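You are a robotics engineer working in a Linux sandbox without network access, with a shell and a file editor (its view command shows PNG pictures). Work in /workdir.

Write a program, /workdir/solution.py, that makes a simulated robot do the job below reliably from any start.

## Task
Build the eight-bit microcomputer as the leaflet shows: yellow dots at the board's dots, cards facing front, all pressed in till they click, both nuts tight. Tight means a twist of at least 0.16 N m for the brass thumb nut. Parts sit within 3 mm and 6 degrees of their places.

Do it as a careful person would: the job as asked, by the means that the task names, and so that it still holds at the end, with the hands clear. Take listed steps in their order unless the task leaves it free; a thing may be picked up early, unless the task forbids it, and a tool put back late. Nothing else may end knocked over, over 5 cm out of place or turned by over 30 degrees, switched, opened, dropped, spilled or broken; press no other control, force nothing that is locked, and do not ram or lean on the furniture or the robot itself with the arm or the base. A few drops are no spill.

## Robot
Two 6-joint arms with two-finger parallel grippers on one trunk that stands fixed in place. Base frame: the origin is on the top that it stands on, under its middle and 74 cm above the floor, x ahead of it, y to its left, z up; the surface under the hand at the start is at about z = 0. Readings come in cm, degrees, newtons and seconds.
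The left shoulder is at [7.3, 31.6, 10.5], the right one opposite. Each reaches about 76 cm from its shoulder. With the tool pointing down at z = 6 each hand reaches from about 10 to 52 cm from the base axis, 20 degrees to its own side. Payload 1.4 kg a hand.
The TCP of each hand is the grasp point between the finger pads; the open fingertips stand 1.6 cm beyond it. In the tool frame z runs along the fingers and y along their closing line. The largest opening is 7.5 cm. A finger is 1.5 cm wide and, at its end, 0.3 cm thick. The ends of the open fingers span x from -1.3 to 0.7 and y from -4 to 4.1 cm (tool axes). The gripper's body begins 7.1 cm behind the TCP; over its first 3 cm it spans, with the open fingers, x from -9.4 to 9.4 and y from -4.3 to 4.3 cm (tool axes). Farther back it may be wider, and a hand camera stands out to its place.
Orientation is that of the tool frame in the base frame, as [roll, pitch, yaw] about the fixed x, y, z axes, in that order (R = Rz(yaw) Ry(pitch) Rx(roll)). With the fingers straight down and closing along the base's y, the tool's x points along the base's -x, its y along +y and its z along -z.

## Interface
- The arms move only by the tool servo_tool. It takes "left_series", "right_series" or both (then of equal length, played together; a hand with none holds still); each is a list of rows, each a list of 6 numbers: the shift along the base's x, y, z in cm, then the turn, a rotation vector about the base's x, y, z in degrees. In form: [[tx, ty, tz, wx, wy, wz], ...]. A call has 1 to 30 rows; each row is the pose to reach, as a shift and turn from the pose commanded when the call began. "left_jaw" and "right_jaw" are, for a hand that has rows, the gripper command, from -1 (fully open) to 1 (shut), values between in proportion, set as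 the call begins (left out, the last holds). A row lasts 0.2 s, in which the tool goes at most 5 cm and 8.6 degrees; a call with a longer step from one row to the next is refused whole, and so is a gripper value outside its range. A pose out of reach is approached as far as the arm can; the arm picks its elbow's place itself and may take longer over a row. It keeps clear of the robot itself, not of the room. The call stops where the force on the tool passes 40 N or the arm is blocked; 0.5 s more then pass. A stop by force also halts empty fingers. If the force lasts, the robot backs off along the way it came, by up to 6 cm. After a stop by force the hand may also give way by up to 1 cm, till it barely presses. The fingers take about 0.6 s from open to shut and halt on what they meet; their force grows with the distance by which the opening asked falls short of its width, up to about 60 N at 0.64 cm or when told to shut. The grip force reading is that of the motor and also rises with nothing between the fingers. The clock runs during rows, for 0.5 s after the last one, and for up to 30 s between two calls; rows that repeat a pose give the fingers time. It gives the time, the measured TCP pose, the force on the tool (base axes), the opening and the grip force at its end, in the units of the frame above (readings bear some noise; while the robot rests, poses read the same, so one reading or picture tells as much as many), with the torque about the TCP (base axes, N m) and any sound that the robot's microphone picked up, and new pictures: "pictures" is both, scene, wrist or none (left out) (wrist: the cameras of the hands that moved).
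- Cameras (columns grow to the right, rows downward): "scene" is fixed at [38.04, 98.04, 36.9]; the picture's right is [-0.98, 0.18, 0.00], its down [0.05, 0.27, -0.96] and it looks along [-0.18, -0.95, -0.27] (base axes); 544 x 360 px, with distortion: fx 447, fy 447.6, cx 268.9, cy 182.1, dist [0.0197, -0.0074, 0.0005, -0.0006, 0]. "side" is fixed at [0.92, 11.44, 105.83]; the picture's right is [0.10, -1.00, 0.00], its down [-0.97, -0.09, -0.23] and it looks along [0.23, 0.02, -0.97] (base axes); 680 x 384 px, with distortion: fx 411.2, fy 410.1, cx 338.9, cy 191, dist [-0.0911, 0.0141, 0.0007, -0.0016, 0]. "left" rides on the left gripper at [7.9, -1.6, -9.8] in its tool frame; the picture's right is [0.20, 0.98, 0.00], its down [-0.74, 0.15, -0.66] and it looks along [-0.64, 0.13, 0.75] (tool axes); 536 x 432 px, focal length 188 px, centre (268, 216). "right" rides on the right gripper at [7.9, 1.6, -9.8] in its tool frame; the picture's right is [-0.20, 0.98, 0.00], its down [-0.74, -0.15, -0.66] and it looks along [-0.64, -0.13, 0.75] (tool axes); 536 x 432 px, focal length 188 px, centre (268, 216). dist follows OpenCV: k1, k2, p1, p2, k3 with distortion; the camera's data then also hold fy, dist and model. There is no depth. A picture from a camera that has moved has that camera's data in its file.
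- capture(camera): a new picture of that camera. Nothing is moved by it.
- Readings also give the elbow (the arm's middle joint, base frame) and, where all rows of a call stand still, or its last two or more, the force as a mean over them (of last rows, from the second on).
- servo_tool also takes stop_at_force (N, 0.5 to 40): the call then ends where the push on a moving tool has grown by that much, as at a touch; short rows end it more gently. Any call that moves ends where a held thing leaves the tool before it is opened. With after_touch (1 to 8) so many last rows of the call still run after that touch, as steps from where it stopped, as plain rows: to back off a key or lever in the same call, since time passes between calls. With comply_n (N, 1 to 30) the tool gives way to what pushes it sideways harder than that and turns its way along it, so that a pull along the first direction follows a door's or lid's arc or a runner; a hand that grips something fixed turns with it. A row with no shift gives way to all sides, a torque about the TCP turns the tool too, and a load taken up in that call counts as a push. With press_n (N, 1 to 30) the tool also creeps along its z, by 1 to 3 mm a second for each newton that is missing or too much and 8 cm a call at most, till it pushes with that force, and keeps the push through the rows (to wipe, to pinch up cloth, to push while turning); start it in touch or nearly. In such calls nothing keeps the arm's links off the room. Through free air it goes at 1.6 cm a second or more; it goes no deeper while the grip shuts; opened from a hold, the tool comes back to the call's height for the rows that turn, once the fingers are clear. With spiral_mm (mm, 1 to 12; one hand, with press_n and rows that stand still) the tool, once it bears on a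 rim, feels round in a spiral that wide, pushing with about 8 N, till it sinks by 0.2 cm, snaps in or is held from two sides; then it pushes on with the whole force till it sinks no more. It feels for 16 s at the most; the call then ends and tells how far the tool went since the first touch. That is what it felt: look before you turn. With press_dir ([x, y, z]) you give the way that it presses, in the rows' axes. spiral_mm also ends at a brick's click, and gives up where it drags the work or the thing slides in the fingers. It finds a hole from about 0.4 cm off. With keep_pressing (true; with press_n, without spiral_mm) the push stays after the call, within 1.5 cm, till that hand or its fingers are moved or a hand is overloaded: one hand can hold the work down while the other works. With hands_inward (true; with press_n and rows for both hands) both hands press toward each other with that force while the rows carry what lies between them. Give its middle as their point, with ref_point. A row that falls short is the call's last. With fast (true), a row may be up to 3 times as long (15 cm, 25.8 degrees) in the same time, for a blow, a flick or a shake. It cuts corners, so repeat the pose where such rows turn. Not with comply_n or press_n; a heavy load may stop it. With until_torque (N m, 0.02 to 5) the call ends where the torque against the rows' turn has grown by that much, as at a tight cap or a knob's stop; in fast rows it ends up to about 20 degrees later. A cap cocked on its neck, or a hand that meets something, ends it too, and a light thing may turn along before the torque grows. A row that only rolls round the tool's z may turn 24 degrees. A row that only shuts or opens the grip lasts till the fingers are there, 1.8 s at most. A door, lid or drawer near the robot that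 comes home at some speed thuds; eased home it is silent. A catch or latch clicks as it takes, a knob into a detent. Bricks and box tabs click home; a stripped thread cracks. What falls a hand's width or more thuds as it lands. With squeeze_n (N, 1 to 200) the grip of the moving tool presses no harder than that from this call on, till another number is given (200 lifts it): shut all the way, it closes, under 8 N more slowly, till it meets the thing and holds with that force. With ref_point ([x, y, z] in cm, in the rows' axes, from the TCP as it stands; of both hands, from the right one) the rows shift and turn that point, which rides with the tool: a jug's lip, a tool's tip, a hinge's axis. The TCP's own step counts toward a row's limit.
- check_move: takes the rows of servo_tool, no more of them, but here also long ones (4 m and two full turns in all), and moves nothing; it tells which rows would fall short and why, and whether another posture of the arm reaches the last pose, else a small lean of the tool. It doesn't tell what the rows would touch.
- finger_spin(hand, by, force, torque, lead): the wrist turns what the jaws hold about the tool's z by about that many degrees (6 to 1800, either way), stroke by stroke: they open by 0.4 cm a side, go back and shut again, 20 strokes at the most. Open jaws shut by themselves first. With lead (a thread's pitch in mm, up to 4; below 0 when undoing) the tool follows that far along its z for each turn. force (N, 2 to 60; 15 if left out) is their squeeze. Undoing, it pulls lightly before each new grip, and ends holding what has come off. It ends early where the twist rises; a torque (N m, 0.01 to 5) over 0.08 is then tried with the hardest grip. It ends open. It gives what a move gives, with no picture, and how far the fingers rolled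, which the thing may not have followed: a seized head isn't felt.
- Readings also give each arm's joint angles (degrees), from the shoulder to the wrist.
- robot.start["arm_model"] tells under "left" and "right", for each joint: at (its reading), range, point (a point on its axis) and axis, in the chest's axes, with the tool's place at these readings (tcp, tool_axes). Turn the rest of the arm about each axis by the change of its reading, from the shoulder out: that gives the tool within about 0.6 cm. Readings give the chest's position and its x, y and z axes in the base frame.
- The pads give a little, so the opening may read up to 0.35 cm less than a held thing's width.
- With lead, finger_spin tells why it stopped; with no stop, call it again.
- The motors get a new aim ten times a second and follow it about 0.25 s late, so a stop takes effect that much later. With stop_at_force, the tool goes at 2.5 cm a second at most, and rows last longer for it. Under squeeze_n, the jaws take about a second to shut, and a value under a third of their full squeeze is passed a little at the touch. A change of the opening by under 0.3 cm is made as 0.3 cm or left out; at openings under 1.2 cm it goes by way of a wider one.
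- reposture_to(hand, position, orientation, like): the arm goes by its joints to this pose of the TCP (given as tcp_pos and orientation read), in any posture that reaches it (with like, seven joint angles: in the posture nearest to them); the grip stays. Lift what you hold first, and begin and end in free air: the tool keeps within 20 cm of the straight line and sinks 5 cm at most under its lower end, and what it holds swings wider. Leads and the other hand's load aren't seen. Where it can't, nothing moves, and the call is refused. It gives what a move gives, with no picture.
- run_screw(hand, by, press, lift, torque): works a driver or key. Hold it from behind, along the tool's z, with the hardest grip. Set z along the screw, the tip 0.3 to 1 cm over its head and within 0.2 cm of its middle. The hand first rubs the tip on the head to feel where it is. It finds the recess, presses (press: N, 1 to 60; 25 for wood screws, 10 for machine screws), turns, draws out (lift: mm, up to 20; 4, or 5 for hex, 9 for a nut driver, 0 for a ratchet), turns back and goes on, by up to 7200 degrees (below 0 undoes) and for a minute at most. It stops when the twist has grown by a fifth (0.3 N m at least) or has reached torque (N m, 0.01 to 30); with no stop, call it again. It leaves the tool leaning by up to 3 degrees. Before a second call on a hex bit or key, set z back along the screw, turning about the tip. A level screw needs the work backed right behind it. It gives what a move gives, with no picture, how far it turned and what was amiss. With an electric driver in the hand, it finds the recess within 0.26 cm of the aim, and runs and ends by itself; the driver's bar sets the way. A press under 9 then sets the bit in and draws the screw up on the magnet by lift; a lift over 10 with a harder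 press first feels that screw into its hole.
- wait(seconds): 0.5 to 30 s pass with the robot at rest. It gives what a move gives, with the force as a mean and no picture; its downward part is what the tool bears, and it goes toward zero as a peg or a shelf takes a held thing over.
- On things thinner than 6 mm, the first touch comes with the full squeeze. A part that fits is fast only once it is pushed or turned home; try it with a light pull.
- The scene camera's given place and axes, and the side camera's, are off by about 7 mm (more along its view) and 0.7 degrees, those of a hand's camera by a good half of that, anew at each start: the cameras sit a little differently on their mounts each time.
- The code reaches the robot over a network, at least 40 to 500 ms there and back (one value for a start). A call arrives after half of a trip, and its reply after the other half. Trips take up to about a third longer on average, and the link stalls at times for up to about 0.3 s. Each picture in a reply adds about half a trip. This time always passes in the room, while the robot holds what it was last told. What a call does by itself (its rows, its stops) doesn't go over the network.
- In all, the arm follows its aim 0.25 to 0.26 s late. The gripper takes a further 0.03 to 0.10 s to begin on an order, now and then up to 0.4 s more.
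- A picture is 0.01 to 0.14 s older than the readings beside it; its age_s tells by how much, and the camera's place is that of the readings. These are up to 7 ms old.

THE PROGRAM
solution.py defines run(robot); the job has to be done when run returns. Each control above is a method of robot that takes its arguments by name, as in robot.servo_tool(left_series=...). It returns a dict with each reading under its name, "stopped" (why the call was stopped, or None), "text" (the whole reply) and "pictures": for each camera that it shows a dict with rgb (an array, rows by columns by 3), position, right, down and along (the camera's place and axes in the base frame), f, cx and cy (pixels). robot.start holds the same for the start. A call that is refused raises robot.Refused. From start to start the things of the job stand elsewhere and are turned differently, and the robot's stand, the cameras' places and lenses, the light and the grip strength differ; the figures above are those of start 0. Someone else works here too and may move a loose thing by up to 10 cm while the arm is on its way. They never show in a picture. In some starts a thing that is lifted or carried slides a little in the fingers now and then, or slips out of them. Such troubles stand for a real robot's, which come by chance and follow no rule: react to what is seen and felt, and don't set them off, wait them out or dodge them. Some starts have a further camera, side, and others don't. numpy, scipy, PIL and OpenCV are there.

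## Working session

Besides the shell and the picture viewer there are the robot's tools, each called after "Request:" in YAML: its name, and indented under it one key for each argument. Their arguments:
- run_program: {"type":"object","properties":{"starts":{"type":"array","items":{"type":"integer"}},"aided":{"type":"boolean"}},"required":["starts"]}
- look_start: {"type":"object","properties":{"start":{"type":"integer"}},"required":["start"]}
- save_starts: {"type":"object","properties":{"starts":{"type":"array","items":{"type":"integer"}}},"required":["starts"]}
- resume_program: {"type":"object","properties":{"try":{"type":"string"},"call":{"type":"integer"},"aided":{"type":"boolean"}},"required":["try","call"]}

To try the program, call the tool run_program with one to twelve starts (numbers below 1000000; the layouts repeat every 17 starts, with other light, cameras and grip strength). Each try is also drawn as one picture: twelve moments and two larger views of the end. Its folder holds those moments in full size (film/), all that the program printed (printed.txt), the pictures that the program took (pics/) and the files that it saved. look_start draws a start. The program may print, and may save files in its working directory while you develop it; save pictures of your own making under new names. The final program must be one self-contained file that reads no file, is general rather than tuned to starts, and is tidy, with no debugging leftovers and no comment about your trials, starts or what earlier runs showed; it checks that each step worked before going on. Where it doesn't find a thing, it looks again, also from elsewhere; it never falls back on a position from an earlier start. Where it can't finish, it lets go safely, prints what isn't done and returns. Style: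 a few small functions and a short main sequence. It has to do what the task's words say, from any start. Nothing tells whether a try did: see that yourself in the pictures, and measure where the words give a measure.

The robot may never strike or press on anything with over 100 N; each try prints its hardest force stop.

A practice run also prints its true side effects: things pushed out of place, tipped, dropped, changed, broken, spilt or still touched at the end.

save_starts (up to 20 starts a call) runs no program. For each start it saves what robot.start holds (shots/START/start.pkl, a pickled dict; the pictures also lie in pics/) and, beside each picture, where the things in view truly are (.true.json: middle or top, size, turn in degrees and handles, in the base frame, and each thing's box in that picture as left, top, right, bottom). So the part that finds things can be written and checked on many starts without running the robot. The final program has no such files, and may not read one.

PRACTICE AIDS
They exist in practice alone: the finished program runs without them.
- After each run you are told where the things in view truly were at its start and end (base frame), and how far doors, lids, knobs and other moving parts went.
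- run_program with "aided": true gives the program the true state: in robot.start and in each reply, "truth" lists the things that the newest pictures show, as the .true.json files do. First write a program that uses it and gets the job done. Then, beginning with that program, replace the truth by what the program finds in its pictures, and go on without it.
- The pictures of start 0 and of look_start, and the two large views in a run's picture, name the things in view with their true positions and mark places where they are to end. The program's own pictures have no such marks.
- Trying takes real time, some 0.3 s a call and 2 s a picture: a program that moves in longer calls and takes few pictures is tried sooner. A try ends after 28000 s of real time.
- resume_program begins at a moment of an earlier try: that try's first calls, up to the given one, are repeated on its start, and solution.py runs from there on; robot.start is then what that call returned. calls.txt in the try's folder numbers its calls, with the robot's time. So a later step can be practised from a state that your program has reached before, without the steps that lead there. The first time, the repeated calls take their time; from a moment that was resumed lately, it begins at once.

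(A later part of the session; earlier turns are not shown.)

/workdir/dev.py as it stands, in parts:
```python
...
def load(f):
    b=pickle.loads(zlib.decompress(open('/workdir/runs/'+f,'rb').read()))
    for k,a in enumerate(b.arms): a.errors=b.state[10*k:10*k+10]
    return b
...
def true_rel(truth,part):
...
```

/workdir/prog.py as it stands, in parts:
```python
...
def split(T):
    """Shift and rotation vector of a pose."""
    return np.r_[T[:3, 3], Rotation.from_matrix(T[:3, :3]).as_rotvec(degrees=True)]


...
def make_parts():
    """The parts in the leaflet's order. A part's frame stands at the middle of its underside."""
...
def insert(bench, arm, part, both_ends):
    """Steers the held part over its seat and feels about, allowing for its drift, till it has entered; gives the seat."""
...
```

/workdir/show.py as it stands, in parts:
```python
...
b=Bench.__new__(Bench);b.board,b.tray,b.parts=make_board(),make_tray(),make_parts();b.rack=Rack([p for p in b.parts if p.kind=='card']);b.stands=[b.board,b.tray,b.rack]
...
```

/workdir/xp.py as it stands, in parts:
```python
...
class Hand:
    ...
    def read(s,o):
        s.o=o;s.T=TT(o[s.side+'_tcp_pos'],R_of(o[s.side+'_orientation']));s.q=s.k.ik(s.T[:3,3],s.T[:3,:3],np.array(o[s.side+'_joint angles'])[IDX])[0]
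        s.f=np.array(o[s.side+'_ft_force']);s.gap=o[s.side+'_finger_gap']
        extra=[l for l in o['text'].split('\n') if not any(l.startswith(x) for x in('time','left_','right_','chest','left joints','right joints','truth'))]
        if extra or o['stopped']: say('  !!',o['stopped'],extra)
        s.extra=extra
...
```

```bash
cd /workdir && cat > /tmp/q.py <<'E'
import sys,os;sys.path.insert(0,'/workdir');os.chdir('/tmp/chk')
from dev import *
P={p.name:p for p in make_parts()}
for run,name,lo,hi in(('042_start207','second memory chip',325,402),('042_start212','processor',105,170),('040_start218','first memory chip',0,0),('040_start219','second memory chip',0,0)):
    L=open('/workdir/runs/%s/log.txt'%run).read().split('\n')
    if not hi:
        n=[int(l[1:].split(']')[0]) for l in L if 'SETBACK' in l and 'click' in l][0];lo,hi=n-35,n+45
    print(run,[l[:60] for l in L if 'SETBACK' in l][:1])
    for s in pickle.load(open('/workdir/runs/%s/data.pkl'%run,'rb'))['snaps']:
        if lo<=s['n']<=hi:
            C=[t for t in s['truth'] or [] if name.split()[-2 if 'chip' in name else -1] in t['name']];r=true_rel(s['truth'],P[name])
            if r is not None and norm(r[:2])<3: print('  ',s['n'],r,[(t['foot_top_z'],t['centre'][2]) for t in C if t['centre'][2]>1.5])
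E
python /tmp/q.py; python show.py 042_start207 raw cols=3 z=3 crop=170,130,350,262 327 348 368; cp /tmp/m.png /tmp/a.png; python show.py 042_start212 raw cols=3 z=3 crop=170,130,350,262 109 122 144; cp /tmp/m.png /tmp/b.png; python - <<'E'
import cv2,glob,numpy as np
d='/workdir/runs/044_start262';caps=[int(l.split()[0]) for l in open(d+'/calls.txt') if l.strip().endswith('capture')]
files=sorted([f for f in glob.glob(d+'/pics/*.png') if not f.split('/')[-1].startswith('000_')],key=lambda f:int(f.split('/')[-1].split('_')[0]))
c=np.hstack([cv2.resize(cv2.imread(files[caps.index(n)])[130:262,170:350],None,fx=3,fy=3,interpolation=cv2.INTER_CUBIC)[::-1,::-1] for n in(131,233,270)])
cv2.imwrite('/tmp/m.png',np.vstack([cv2.imread('/tmp/a.png'),cv2.imread('/tmp/b.png'),c]))
E
```

```text
042_start207 ['[359] SETBACK the right arm was stopped in row 5 (right hand']
   327 [0.04 0.07 0.23 1.   0.  ] [([1.7, 2.5], 2.1), ([1.5, 2.3], 1.9)]
   336 [0.1  0.28 0.33 1.   0.  ] [([1.8, 2.6], 2.2), ([1.5, 2.3], 1.9)]
   345 [0.1  0.28 0.33 1.   0.  ] [([1.8, 2.6], 2.2), ([1.5, 2.3], 1.9)]
   348 [0.1  0.28 0.33 1.   0.  ] [([1.8, 2.6], 2.2), ([1.5, 2.3], 1.9)]
   368 [-0.11  0.35  0.33  1.    0.  ] [([1.8, 2.6], 2.2), ([1.5, 2.3], 1.9)]
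   374 [-0.11  0.35  0.33  1.    0.  ] [([1.8, 2.6], 2.2), ([1.5, 2.3], 1.9)]
   377 [-0.11  0.35  0.33  1.    0.  ] [([1.8, 2.6], 2.2), ([1.5, 2.3], 1.9)]
   384 [-0.11  0.35  0.33  1.    0.  ] [([1.8, 2.6], 2.2), ([1.5, 2.3], 1.9)]
   391 [-0.11  0.35  0.33  1.    0.  ] [([1.8, 2.6], 2.2), ([1.5, 2.3], 1.9)]
   396 [-0.11  0.35  0.33  1.    0.  ] [([1.8, 2.6], 2.2), ([1.5, 2.3], 1.9)]
   400 [0.09 0.38 1.73 1.   1.  ] [([3.2, 4.1], 3.7), ([1.5, 2.3], 1.9)]
   402 [0.22 0.2  2.93 1.   1.  ] [([4.4, 5.2], 4.8), ([1.5, 2.3], 1.9)]
042_start212 ['[135] SETBACK the processor did not click']
   109 [0.   0.   0.13 0.   1.  ] [([1.6, 2.5], 2.0)]
   119 [-0.2   0.3   0.33 -2.    0.  ] [([1.8, 2.6], 2.2)]
   122 [-0.2   0.3   0.33 -2.    0.  ] [([1.8, 2.6], 2.2)]
   144 [-0.3   0.3   0.33 -2.    0.  ] [([1.8, 2.6], 2.2)]
   146 [-0.3   0.3   0.33 -2.    0.  ] [([1.8, 2.6], 2.2)]
   151 [-0.3   0.3   0.33 -2.    0.  ] [([1.8, 2.6], 2.2)]
   161 [-0.3   0.3   0.33 -2.    0.  ] [([1.8, 2.6], 2.2)]
   166 [-0.3   0.3   0.33 -2.    0.  ] [([1.8, 2.6], 2.2)]
   168 [-0.3   0.3   0.33 -2.    0.  ] [([1.8, 2.6], 2.2)]
040_start218 ['[64] SETBACK the processor is not where it should be']
   361 [-0.03 -0.03  0.03  0.    0.  ] [([1.5, 2.3], 1.9)]
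   364 [-0.03 -0.03  0.03  0.    0.  ] [([1.5, 2.3], 1.9)]
   367 [-0.03 -0.03  0.03  0.    0.  ] [([1.5, 2.3], 1.9)]
   392 [-0.03 -0.03  0.03  0.    0.  ] [([1.5, 2.3], 1.9)]
   400 [-0.03 -0.03  0.03  0.    0.  ] [([1.5, 2.3], 1.9)]
   403 [-0.03 -0.03  0.03  0.    0.  ] [([1.5, 2.3], 1.9)]
   412 [-0.03 -0.03  0.03  0.    0.  ] [([1.5, 2.3], 1.9)]
   415 [-0.03 -0.03  0.03  0.    0.  ] [([1.5, 2.3], 1.9)]
   421 [ 0.17  0.19  0.93 -1.    4.  ] [([2.4, 3.3], 2.9)]
   426 [0.03 0.02 0.03 0.   0.  ] [([1.5, 2.3], 1.9)]
040_start219 ['[374] SETBACK the second memory chip did not click']
   347 [-0.03 -0.03  0.13  0.    0.  ] [([1.6, 2.4], 2.0), ([1.5, 2.3], 1.9)]
   352 [-0.03 -0.03  0.13  0.    0.  ] [([1.6, 2.4], 2.0), ([1.5, 2.3], 1.9)]
   355 [-0.03 -0.03  0.13  0.    0.  ] [([1.6, 2.4], 2.0), ([1.5, 2.3], 1.9)]
   381 [-0.03 -0.03  0.03  0.    0.  ] [([1.5, 2.3], 1.9), ([1.5, 2.3], 1.9)]
   387 [-0.03 -0.03  0.03  0.    0.  ] [([1.5, 2.3], 1.9), ([1.5, 2.3], 1.9)]
   390 [-0.03 -0.03  0.03  0.    0.  ] [([1.5, 2.3], 1.9), ([1.5, 2.3], 1.9)]
   399 [-0.03 -0.03  0.03  0.    0.  ] [([1.5, 2.3], 1.9), ([1.5, 2.3], 1.9)]
   405 [ 0.19 -0.06  1.33  0.    4.  ] [([2.8, 3.9], 3.3), ([2.4, 3.5], 2.9)]
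   415 [-0.03 -0.03  0.03  0.    0.  ] [([1.5, 2.3], 1.9), ([1.5, 2.3], 1.9)]
```

View /tmp/m.png

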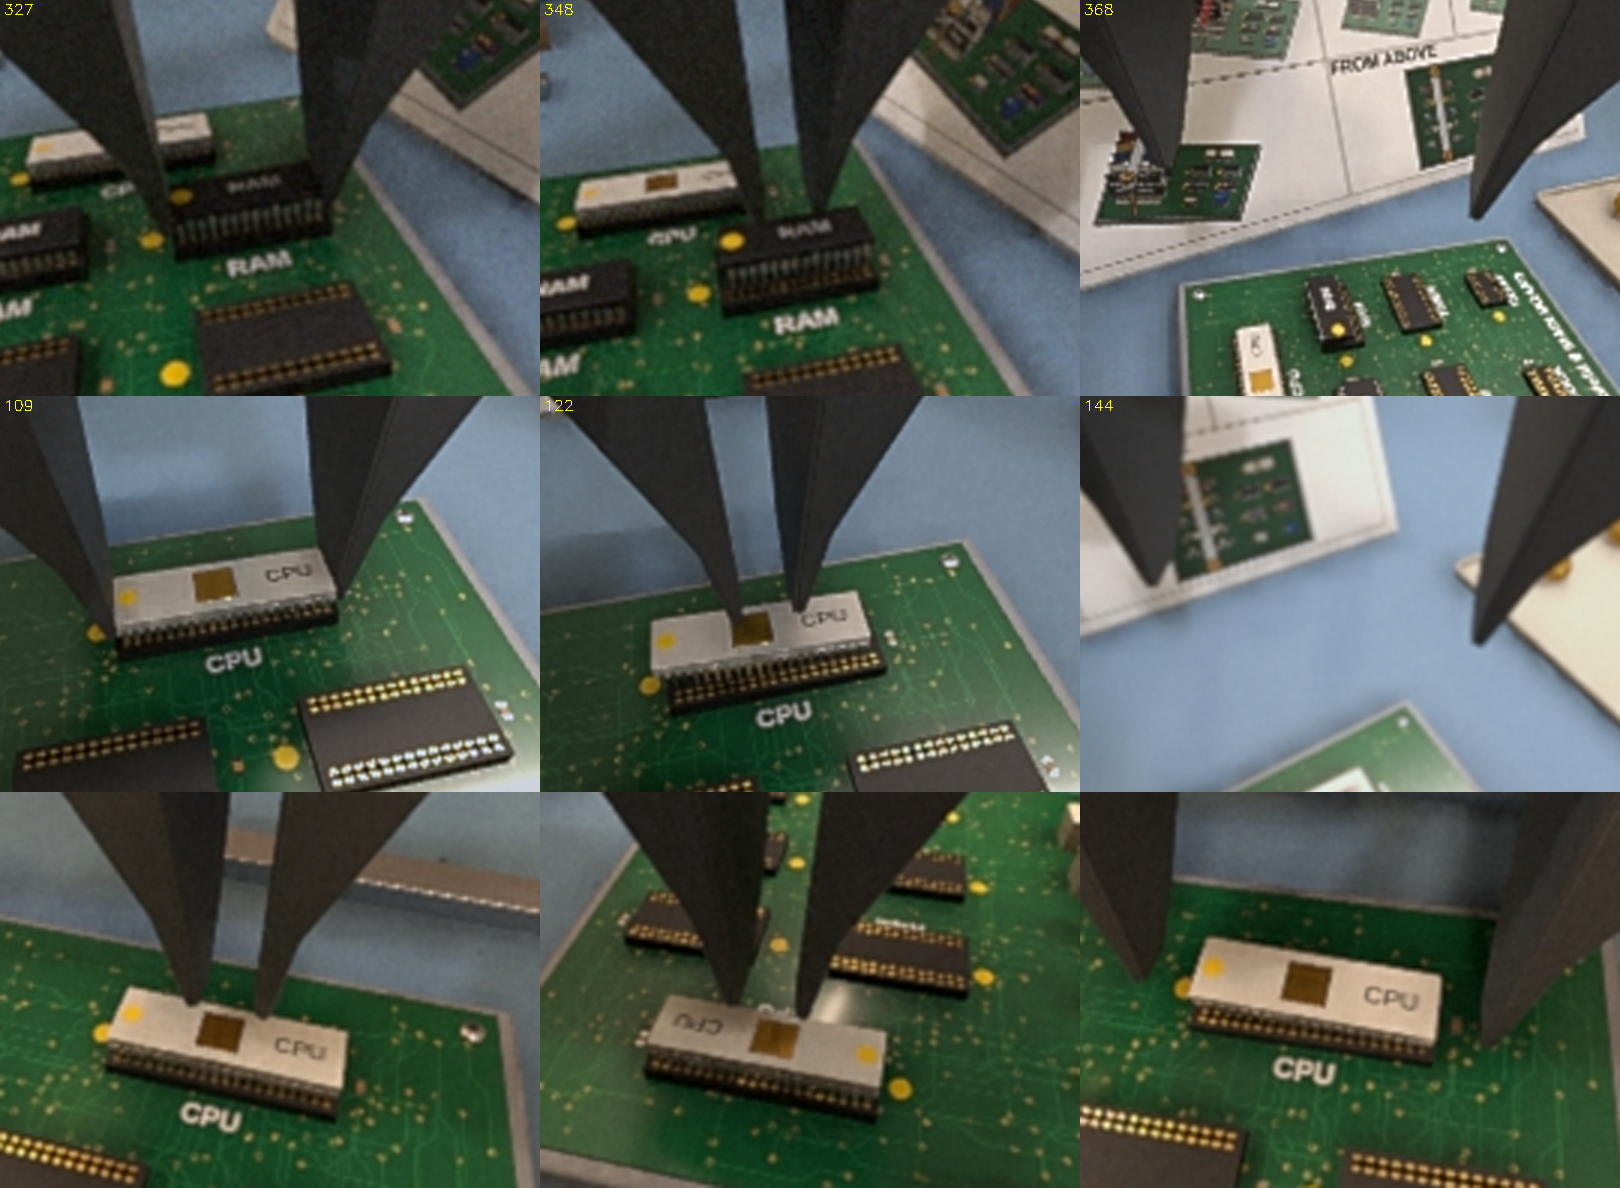

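```bash
cd /workdir; md5sum solution.py prog.py prog_044.py; wc -l src/*.py; cat src/h_fitting.py
```

```text
35288f950323f02d7d43a9d96bc15e9d  solution.py
35288f950323f02d7d43a9d96bc15e9d  prog.py
35288f950323f02d7d43a9d96bc15e9d  prog_044.py
  107 src/a_geo.py
  175 src/b_vision.py
  143 src/c_kit.py
  265 src/d_arm.py
  184 src/e_bench.py
  230 src/f_survey.py
  252 src/g_skills.py
  311 src/h_fitting.py
 1667 total
# ---------------------------------------------------------------- fitting

# Where a part is tried in turn, in units of its play: along the way it may slide in the pads, and along their closing line.
FEELING = [(0, 0), (1, 0), (-1, 0), (0, 1), (0, -1), (2, 0), (-2, 0), (1, 1), (-1, -1), (1, -1), (-1, 1), (3, 0), (-3, 0)]


def look_at_board(bench, arm, reach=0, watch=True):
    arm.snap()
    if not bench.see_stand(arm, bench.board, reach) and not bench.see_stand(arm, bench.board, 3):
        raise Setback("the board is not where it was")
    if arm.held and watch:
        bench.see_held(arm)


def offset_from(bench, part, T):
    """Where a part is from a pose on the board."""
    return (inv(bench.board.pose) @ part.pose)[:3, 3] - T[:3, 3]


def land(bench, arm, T, height, within, watch=True):
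    """Steers the held part to that height over a pose on the board and lets it down lightly."""
    part = arm.held
    arm.go(bench.board.pose @ up(height + 0.7) @ T @ inv(part.local), 1)
    look_at_board(bench, arm, 0, watch)
    for _ in range(4):
        arm.settle(bench.board.pose @ up(height) @ T @ inv(part.local), part.local[:3, 3], within / 2)
        look_at_board(bench, arm, 0, watch)
        if norm(offset_from(bench, part, T)[:2]) < within:
            break
    arm.lower(offset_from(bench, part, T)[2] + 0.6)
    arm.push(part.nudge, part.local[:3, 3])
    look_at_board(bench, arm, 0, watch)
    return offset_from(bench, part, T)


def lift(arm, height):
    arm.push(0)
    arm.go(up(height) @ arm.pose, 1)


def gauge(bench, arm, mouth, both_ends):
    """Sets the held part on solid ground beside its seat, which tells how high it sits in the fingers.

    A card that is set on both ends of its slot tells how it leans, too.
    """
    part, errors = arm.held, {}
    rests = {side: pose(np.multiply(part.rest, [side, -np.sign(mouth[1, 3]), 1])) @ mouth for side in (1, -1)}
    costs = {side: arm.hindrance(bench.board.pose @ rest @ inv(part.local)) for side, rest in rests.items()}
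    for side in sorted(costs, key=costs.get)[:1 + (both_ends and max(costs.values()) < 20)]:
        arm.go(bench.board.pose @ up(1.3 - part.rest[2]) @ rests[side] @ inv(part.local), 1)
        errors[side] = land(bench, arm, rests[side], 0.6 + 0.4 * both_ends, 0.2)[2]
        if abs(errors[side]) > 0.85 + 0.45 * both_ends:
            raise Setback("the %s sits badly in the fingers" % part.name)
        lift(arm, 1 - part.rest[2] + 0.4 * both_ends)
    error = np.mean(list(errors.values()))
    if len(errors) == 2:
        part.local = part.local @ pose([0, 0, 5.5], [0, np.degrees((errors[1] - errors[-1]) / 4.7), 0]) @ up(-5.5 - error)
    else:
        correct_height(arm, part, -error)


def insert(bench, arm, part, both_ends):
    """Steers the held part over its seat and feels about, allowing for its drift, till it has entered; gives the seat."""
    seat = part.seat @ easiest(bench, arm, part, bench.board.pose @ part.seat, part.depth + 1.5)
    mouth, gauged, drift = up(part.depth) @ seat, None, np.zeros(3)
    hover(bench, arm, bench.board.pose @ mouth @ inv(part.local), 2.5)
    look_at_board(bench, arm, 3)
    for again in [0] + [1] * 7:
        if gauged is None:
            gauge(bench, arm, mouth, both_ends)
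            gauged = part.local
        aside = (mouth @ part.pads())[:3, :2] @ FEELING[part.landings % len(FEELING)] * part.play * again
        part.landings += again
        miss = land(bench, arm, pose(aside - drift) @ mouth, 0.3, 0.09, watch=part.kind != "bar")  # its holes blend with the studs
        slid = max(norm((part.local - gauged)[:3, 3]) - 0.1, 0)
        if part.fast or (miss[2] < -part.entry - slid * (slid > 0.1) and norm(miss[:2]) < 0.45):
            return seat
        if slid > 0.1:
            gauged = None
        elif norm(miss[:2]) < 0.3:
            drift = (drift + miss * [1, 1, 0]) / 2
        lift(arm, 0.8 - min(miss[2], 0))
    raise Setback("the %s does not enter" % part.name)


def press_home(arm, part, point, most):
    """Presses harder and harder till it clicks, or the arm feels that much."""
    for force in range(10, most + 8, 3):
        arm.push(force, point)
        if part.fast or arm.force > most:
            break
    arm.push(0)


def press_top(bench, arm, part):
    """Presses on the middle of a part that stands in its seat, with the lower corners of the fingertips."""
    corner = min(([x, 0, FINGERTIP[2]] for x in (-0.56, 0.71)), key=lambda point: apply(arm.pose, point)[2])
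    arm.jaws(np.clip(part.width / 2 - 0.4, 0, 1.2))
    for _ in range(3):
        look_at_board(bench, arm)
        above = apply(bench.board.pose @ part.seat, [0, 0, part.top + part.depth + 0.45])
        T = pose(above - apply(arm.pose, corner)) @ arm.pose
        if norm(T[:3, 3] - arm.pose[:3, 3]) < 0.15:
            break
        arm.settle(T, corner, 0.08)
    arm.lower(1.2)
    press_home(arm, part, corner, 29)
    arm.go(up(1.5) @ arm.pose, 1)
    if not part.fast:
        raise Setback("the %s did not click" % part.name)


def start_thread(arm, part):
    """Turns a nut that rests on its stud, pressing lightly, so that it stays on when the fingers open."""
    axis, path = pose(part.pose[:3, 3]), []
    for T in axis @ flat(0, 0, -np.arange(0, 151, 15)) @ inv(axis) @ arm.pose:
        if room(arm.solve(T)) < 3 or arm.hindrance(T) == np.inf:
            break
        path.append(arm.solve(T))
    part.fast, part.turned = True, 15 * len(path)
    arm.follow(path, press=4)


def strokes(bench, part):
    """The arm, and the tool poses in the board's frame, for the longest clockwise stroke on a nut."""
    options = []
    for arm in bench.arms:
        for tilt in range(-35, 36, 5):
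            tools = np.array([part.seat @ hold(0.5, -yaw, tilt) for yaw in range(0, 720, TURN)])
            free = room(joints_for(arm.side, bench.board.pose @ up(0.5) @ tools) - arm.errors[:6]) > 5
            for run in np.split(np.arange(len(free)), np.flatnonzero(~free)):
                if len(run) > 6:
                    options.append((min(len(run), 38) * 0.9 ** (abs(tilt) / 5 + 5 * part.failed[arm]), arm, tools[run[1:38]]))
    for limit in (1, np.inf):
        for _, arm, tools in sorted(options, key=lambda option: -option[0]):
            if all(hindrance(bench, arm, part, bench.board.pose @ T) < limit for T in [*tools[::6], tools[-1]]):
                return arm, tools
    raise Setback("no arm can turn the %s" % part.name)


def stroke(bench, arm, part, tools):
    """Grips a nut, turns it through the tool poses or till it resists, and opens; true if it resisted."""
    arm.settle(bench.board.pose @ tools[0], FINGERTIP, 0.1)
    look_at_board(bench, arm)
    path = np.array([arm.solve(bench.board.pose @ T) for T in tools])
    arm.follow(path[:1])
    arm.jaws(0, 50)
    part.fast = abs(arm.gap - part.width) < 0.3
    if not part.fast:
        raise Setback("the %s is not on its stud" % part.name)
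    with suppress(Slip):
        arm.follow(path[1:], **(dict(press=4, until_torque=0.45) if part.turned < 360 else dict(until_torque=0.25)))
        for q in path[norm(path - arm.read, axis=1).argmin() + 1:]:
            if arm.twist < TIGHT:
                arm.follow([q])
    twist, reached = arm.twist, norm(path - arm.read, axis=1).argmin()
    part.turned += TURN * reached
    arm.push(0)
    arm.jaws(5)
    if arm.astray:
        arm.resync()
    arm.follow(path[reached::-1])
    return twist >= TIGHT


def tighten(bench, part):
    """Runs a nut down its thread, till it resists with well over the twist that is asked, and does so in a new grip too."""
    arm, tools = strokes(bench, part)
    part.chosen, resisted_at = [arm], -np.inf
    hover(bench, arm, bench.board.pose @ tools[0], 2)
    arm.jaws(5)
    look_at_board(bench, arm, 3)
    for _ in range(2 * THREAD // (TURN * len(tools)) + 5):
        if stroke(bench, arm, part, tools) and part.turned > THREAD:
            if part.turned - resisted_at < 40:
                return arm.go(up(1.8) @ arm.pose, 1)
            resisted_at = part.turned
    raise Setback("the %s does not get tight" % part.name)


def place(bench, arm, part):
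    """Puts the held part into its seat and presses it home: through the grip, then from above."""
    seat = insert(bench, arm, part, both_ends=part.kind == "card" and bool(part.failed))
    if part.kind == "bar":
        arm.lower(offset_from(bench, part, seat)[2] + 0.4)
        arm.push(part.nudge, part.local[:3, 3])
        if offset_from(bench, part, seat)[2] > 0.35:
            raise Setback("the bar does not go down")
    if part.kind == "nut":
        start_thread(arm, part)
    if part.clicks and not part.fast:
        press_home(arm, part, part.local[:3, 3], 15 if part.kind == "chip" else 25)
    if part.kind == "card" and not part.fast and not part.failed:
        raise Setback("the %s may stand askew" % part.name)
    let_go(bench, arm, bench.board)
    part.local = seat
    if part.clicks and not part.fast:
        press_top(bench, arm, part)


def fit(bench, part):
    if not part.fast and part.host not in bench.arms:
        fetch(bench, part)
    if not part.fast:
        place(bench, part.host, part)
    part.host, part.local = bench.board, part.seat
    if part.kind == "nut":
        tighten(bench, part)
    part.done = True


# ---------------------------------------------------------------- the job

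def back_off(bench, arm):
    """Frees a hand and lifts it; a part that has slipped from its fingers lies somewhere below."""
    if arm.held and (arm.held.fast or arm.gap < arm.held.width - 0.4):
        arm.held.put(arm.held.pose)
        arm.held = None
    with suppress(OutOfReach):
        if not arm.held and arm.gap < 6:
            arm.jaws(arm.gap + 1.2)
        if arm.lowest() < 14:
            arm.follow(bench.rise(arm, arm.read, arm.lowest() + 3.5), 1)
    arm.resync()


def by_seat(bench, part):
    """Looks whether a part that was last known near its seat lies in it or close by."""
    last = part.host, part.local
    if norm((part.pose - bench.board.pose @ part.seat)[:2, 3]) < 5:
        view = look_toward(bench, (bench.board.pose @ part.seat)[:3, 3], 17)
        bench.see_stand(view, bench.board, 3)
        part.host, part.local = bench.board, up(0.5 * part.depth) @ part.seat
        seen = bench.see_part(view, part, 1.5, 0.5 * part.depth)
        if part.kind == "nut":
            seen = part.fast = seen and norm((part.local - part.seat)[:2, 3]) < 0.5
        if part.kind == "card":
            part.local = up(0.5 * part.depth) @ part.seat
        if seen:
            return True
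    part.host, part.local = last
    return False


def locate(bench, part):
    """Finds a part again that is not where it was thought to be."""
    if (part.kind != "chip" or np.allclose(part.local, part.seat)) and part.host is not bench.rack and by_seat(bench, part):
        return
    if part.kind == "bar":
        part.put(flat(*part.pose[:2, 3], yaw_of(part.pose)))
        find(bench, part)
    elif part.kind == "card":
        if part.host is None:
            part.host, part.local = part.source
        find(bench, part.host)
    else:
        nearby = part.pose[:3, 3] * [1, 1, 0] + [[0, 0, 0], *grid([-6, 6], [-6, 6], [0])]
        find_loose(bench, [part], [*nearby, *apply(bench.tray.pose, OVER_TRAY[:2])])


def recover(bench, part, attempt):
    """After a setback, finds out again where things are, and has the part ready for a new try."""
    for arm in bench.arms:
        back_off(bench, arm)
    part.failed.update(part.chosen)
    if part.fast:
        part.host, part.local = bench.board, part.seat
        find(bench, bench.board)
    elif part.host in bench.arms:
        find(bench, bench.board)
        if part.source[0] is not bench.board and (part.kind != "card" or attempt == 4):
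            set_down(bench, part.host, *part.source)
    else:
        locate(bench, part)


def persist(bench, part):
    """Fits a part, with a few new tries where something goes wrong."""
    for arm in bench.arms:
        arm.work = part
    for attempt in range(10):
        try:
            if attempt:
                recover(bench, part, attempt)
            return fit(bench, part)
        except (Setback, bench.robot.Refused) as setback:
            last = setback
    raise last


def withdraw(bench):
    """Puts back what is still held and takes both hands clear."""
    for arm in bench.arms:
        back_off(bench, arm)
        if arm.held:
            set_down(bench, arm, *arm.held.source)
    bench.make_way()


def run(robot):
    bench = Bench(robot)
    try:
        survey(bench)
        for part in bench.parts:
            persist(bench, part)
    except (Setback, robot.Refused) as setback:
        print("Stopped: %s. Not fitted: %s." % (setback, ", ".join(part.name for part in bench.parts if not part.done)))
    try:
        withdraw(bench)
    except (Setback, robot.Refused) as setback:
        print("The hands are not parked: %s." % setback)
```

```bash
cd /workdir; cat src/g_skills.py
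```

```text
# ---------------------------------------------------------------- picking and placing

TILTS = [tilt for tilt in range(-45, 46, 5) if tilt]


def hindrance(bench, arm, part, T):
    """What it costs to have the open hand round a part at the tool pose T; endless if something is in its way."""
    mates = [card for card in bench.rack.cards if card.host is part.host is bench.rack]
    if bench.clearance(arm, arm.solve(up(0.3) @ T), part.width + 1.2, [part, *mates]) < 0.1:
        return np.inf
    bench.make_way(arm)
    return arm.hindrance(T)


def free_spots(bench, part):
    """Poses on the table, between the arms, where a part may be set down, and what each costs."""
    outline = part.model.points[::9] * [1, 1, 0] + [0, 0, 0.5]
    for T in flat(*grid(np.arange(17, 45, 3), np.arange(-18, 28, 3), range(0, 360, 30)).T):
        spare = bench.distance(apply(T, outline), [part]).min()
        if spare > 2.5 and norm(T[:2, 3] - SHOULDERS["left"][:2]) > 16:
            yield T, 22 + 2 * max(6 - spare, 0) + 0.1 * norm((T - part.pose)[:2, 3])


def swivels(bench, card):
    """Poses to which a card may be brought together with its rack, which must stay near its own place, and their costs."""
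    rack, outline = bench.rack, bench.rack.model.points[::3]
    farthest = max(LEAFLET_X - 2, apply(rack.home, outline)[:, 0].max())
    for T in around(rack.home, 2.5, 1.25, steps(25, 5)):
        shift, turn, points = norm((T - rack.home)[:2, 3]), abs(yaw_of(inv(rack.home) @ T)), apply(T, outline)
        if shift < 3.7 and points[:, 0].max() <= farthest and bench.distance(points, [rack, *rack.cards]).min() > 0.7:
            yield T @ card.local, 58 + 2 * shift + max(turn - 20, 0.05 * turn)


def patch(T):
    return tuple(T[:2, 3] // 6)


def plan(bench, part):
    """The arm and grasp for a part, and where it goes: None for its seat, or a spot to take it anew."""
    stops = swivels(bench, part) if part.host is bench.rack else [] if part.kind == "card" else free_spots(bench, part)
    spots, detour = zip(*stops, (part.pose, np.inf))
    places = np.array([part.pose, *(bench.board.pose @ part.seat @ flat(0, 0, part.turns)), *spots])
    seats, between = slice(1, 1 + len(part.turns)), slice(1 + len(part.turns), None)
    detour = np.add(detour, [15 * part.failed[patch(T)] for T in spots])
    keys = list(product(bench.arms, part.yaws, (1.5, 5, -4) if part.kind == "bar" else (0,), TILTS))
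    holds = [(arm, hold(part.height, yaw, tilt, back)) for arm, yaw, back, tilt in keys]
    effort = np.array([abs(tilt) * (0.5 + abs(tilt) / 40) + 10 * (abs(back) > 2) + 6 * part.failed[arm, yaw, back, tilt]
                       for arm, yaw, back, tilt in keys])
    costs, checked = np.array([arm.strain(places @ grasp, max(2.5, part.depth + 1.5)) for arm, grasp in holds]), set()
    while True:
        take, give = effort + costs[:, 0], costs[:, seats].min(1)
        there, onward = take[:, None] + costs[:, between], (effort + give)[:, None] + costs[:, between]
        via = there.min(0) + onward.min(0) + detour
        first = last = np.argmin(take + give)
        if (take + give)[first] <= via.min():
            stop = []
        else:
            stop = [between.start + via.argmin()]
            first, last = there[:, via.argmin()].argmin(), onward[:, via.argmin()].argmin()
        legs = [(first, 0), (last, 1 + costs[last, seats].argmin())] + [(k, place) for k in (first, last) for place in stop]
        if max(costs[leg] for leg in legs) == np.inf:
            raise Setback("no arm can bring the %s to its place" % part.name)
        if checked.issuperset(legs):
            part.chosen = keys[max(first - 1, 0):first + 2] + [patch(places[place]) for place in stop]
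            return *holds[first], places[stop[0]] if stop else None
        k, place = next(leg for leg in legs if leg not in checked)
        checked.add((k, place))
        costs[k, place] += hindrance(bench, holds[k][0], part, places[place] @ holds[k][1])


def easiest(bench, arm, part, T, lift):
    """Of the ways in which the held part may lie at T, the one that suits the arm best; a nut needs room to turn on."""
    spins = flat(0, 0, part.turns)
    tools = T @ spins @ inv(part.local)
    strains = arm.strain(tools, lift)
    cramped = [bench.clearance(arm, arm.solve(up(lift) @ tool), arm.gap) < 0.3 for tool in tools]
    onward = np.cumprod([np.roll(strains, k) < np.inf for k in range(9 if part.kind == "nut" else 1)], 0).sum(0)
    return spins[np.argmin(strains + 0.05 * np.abs(joints_for(arm.side, tools)[:, 5]) + 99 * np.array(cramped) - 3 * onward)]


def hover(bench, arm, T, height):
    foot = (T @ arm.held.local)[2, 3] if arm.held else apply(T, FINGERTIP)[2]
    bench.travel(arm, bench.rise(arm, arm.solve(T), foot + height)[-1])


def correct_height(arm, part, rise):
    """Puts a part higher or lower, on the line along which the arm's camera saw it."""
    way = part.pose[:3, 3] - arm.camera[:3, 3]
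    part.put(pose(way * rise / way[2]) @ part.pose, part.host)


def look_at(bench, arm, part, reach=0, afresh=True):
    """Takes a picture and fits a part at rest, after its stand. A card is where its stand puts it."""
    arm.snap()
    seen = afresh and part.host and bench.see_stand(arm, part.host, reach)
    if part.kind != "card":
        doubt = 0.5 if part.kind == "bar" and afresh else 0.3 if part.host is bench.board else 0.003
        seen = bench.see_part(arm, part, reach * (0.4 if seen else 0.8), doubt)
    elif seen and reach and part.host is bench.rack:
        sort_cards(arm, bench.rack, 0.3)
    if not seen:
        raise Setback("the %s is not where it should be" % part.name)


def opening(bench, part, T):
    """The gap that leaves the fingers, at the tool pose T, as much room from a part as from what is beside it."""
    for spare in np.arange(2.4, 5.7, 0.2):
        if bench.distance(apply(up(-0.2) @ T, finger_points(part.width + spare)), [part]).min() < 0.1:
            break
    return part.width + spare / 2


def approach(bench, arm, part, grasp):
    """Brings the open fingers over a part; false if it lies so differently that the grasp may no longer suit."""
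    hover(bench, arm, part.pose @ grasp, 4)
    arm.jaws(opening(bench, part, part.pose @ grasp))
    before = part.pose
    look_at(bench, arm, part, 3)
    change = split(inv(before) @ part.pose)
    return norm(change[:3]) < 2.5 and norm(change[3:]) < 15


def feel_ground(arm, part):
    """Touches the ground on both sides of a part, which tells its height better than a picture."""
    arm.lower(part.top + 1)
    error = arm.lowest() - part.pose[2, 3]
    if abs(error) > (1.2 if part.host is None else 0.8):
        raise Setback("the fingers don't meet the ground beside the %s" % part.name)
    correct_height(arm, part, error)


def grip(bench, arm, part, grasp):
    """Steers the open fingers round a part and shuts them."""
    def offset():
        return split(inv(part.pose @ grasp @ pose(FINGERTIP)) @ arm.pose @ pose(FINGERTIP))

    over, grounded = part.top - part.height + 0.3, part.host is None or part.host is bench.tray and part.height < 0.9
    arm.go(up(over + 0.9) @ part.pose @ grasp)
    look_at(bench, arm, part)
    arm.settle(up(over) @ part.pose @ grasp, FINGERTIP, 0.2)
    if grounded:
        feel_ground(arm, part)
    for _ in range(3):
        arm.settle(part.pose @ grasp, FINGERTIP, 0.08)
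        look_at(bench, arm, part, afresh=not grounded)
        if norm(offset()[:3]) < 0.15:
            break
    arm.push(0)
    arm.jaws(0, 30 if part.kind == "chip" else 60)
    if abs(arm.gap - part.width) > 0.3:
        raise Setback("the fingers missed the %s" % part.name)
    off = offset() * [1, 0, 1, 0, 1, 0]
    part.put(arm.pose @ inv(grasp @ pose(FINGERTIP) @ pose(off[:3], off[3:]) @ pose(-FINGERTIP)), arm)
    arm.held = part


def let_go(bench, arm, host):
    part = arm.held
    arm.push(0)
    arm.held = None
    part.put(part.pose, host)
    arm.jaws(opening(bench, part, arm.pose))
    arm.go(up(part.top - part.height + 1.1) @ arm.pose, 1)


def set_down(bench, arm, host, spot):
    """Sets the held part down at a pose on a stand, or on the table; a card is felt into its groove."""
    part, height = arm.held, max(0.6, arm.held.depth + 0.3)
    spot = spot @ easiest(bench, arm, part, host.pose @ spot if host else spot, 2.5)

    def place():
        return host.pose @ spot if host else spot

    hover(bench, arm, place() @ inv(part.local), 2.5)
    for aside in sorted(steps(0.3, 0.075), key=abs):
        if host:
            arm.snap()
            bench.see_stand(arm, host, 0 if aside else 3)
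        arm.settle(place() @ pose([0, aside, height]) @ inv(part.local), part.local[:3, 3], 0.1)
        arm.lower(height + 0.8)
        if part.kind != "card" or (part.pose - place())[2, 3] < 0.4:
            break
        arm.go(up(0.8) @ arm.pose, 1)
    let_go(bench, arm, host)
    part.local = spot if part.kind == "card" else flat(*part.local[:2, 3], yaw_of(part.local), spot[2, 3])


def swivel(bench, arm, slot, shift, turn):
    """Draws and turns the rack a little by the card that the hand grips in it, pressing the card into its groove."""
    card = arm.held
    middle = card.pose[:2, 3]
    arm.go(flat(*middle + shift, turn) @ flat(*-middle) @ arm.pose, 0.5, press=4)
    bench.rack.put(card.pose @ inv(slot))
    let_go(bench, arm, bench.rack)
    card.local = slot


def came_along(bench, arm, part, height):
    """Whether the stand from which a part has just been lifted by that height has risen with it."""
    (stand, place), slack = part.source, (0.3, 0.3, 0.3, 2, 2, 1)
    arm.snap()
    fit = best(fit for z in (0, height) for fit in bench.sight(arm, stand, up(z) @ stand.pose[None], slack, pivot=place))
    return fit.quality > SEEN[stand.name] and norm((fit.pose @ place - part.pose)[:3, 3]) < 0.4 * height


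def draw_card(bench, arm, card, slot):
    """Draws a card upright from its groove; where it binds and the rack comes along, again at another lean."""
    for lean in np.copysign(1, slot[1, 3]) * np.array([0.5, 2, 4, -2]):
        T = bench.rack.pose @ slot @ pose(turn=[lean - CARD_LEAN, 0, 0]) @ inv(card.local)
        arm.go(T, 0.7)
        arm.go(up(2.5) @ T, 1)
        if not came_along(bench, arm, card, 2.5):
            break


def pick_up(bench, arm, part):
    """Lifts a gripped part; one that won't come out of its seat is fast."""
    (host, place), start = part.source, arm.pose
    if host is bench.rack:
        return draw_card(bench, arm, part, place)
    seated = host is bench.board and norm((place - part.seat)[:2, 3]) < 0.4
    try:
        arm.go(up(1.5) @ start, 1)
    except Slip:
        part.fast |= seated
        raise
    if seated and part.clicks and came_along(bench, arm, part, 1.5):
        part.fast = True
        arm.go(start, 0.7)


def fetch(bench, part):
    """Gets a part into a hand that can fit it, by way of a better place if need be."""
    for count in range(6):
        (arm, grasp, spot), planned = plan(bench, part), part.pose
        if not approach(bench, arm, part, grasp) or not count and arm.hindrance(part.pose @ grasp):
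            continue
        part.source = part.host, part.local
        grip(bench, arm, part, grasp)
        if spot is not None and part.source[0] is bench.rack:
            swivel(bench, arm, part.source[1], (spot - planned)[:2, 3], yaw_of(inv(planned) @ spot))
            continue
        if not part.fast:
            pick_up(bench, arm, part)
        if part.fast:
            return let_go(bench, arm, bench.board)
        if spot is None:
            return
        set_down(bench, arm, None, spot)
    raise Setback("the %s can't be handed over" % part.name)
```

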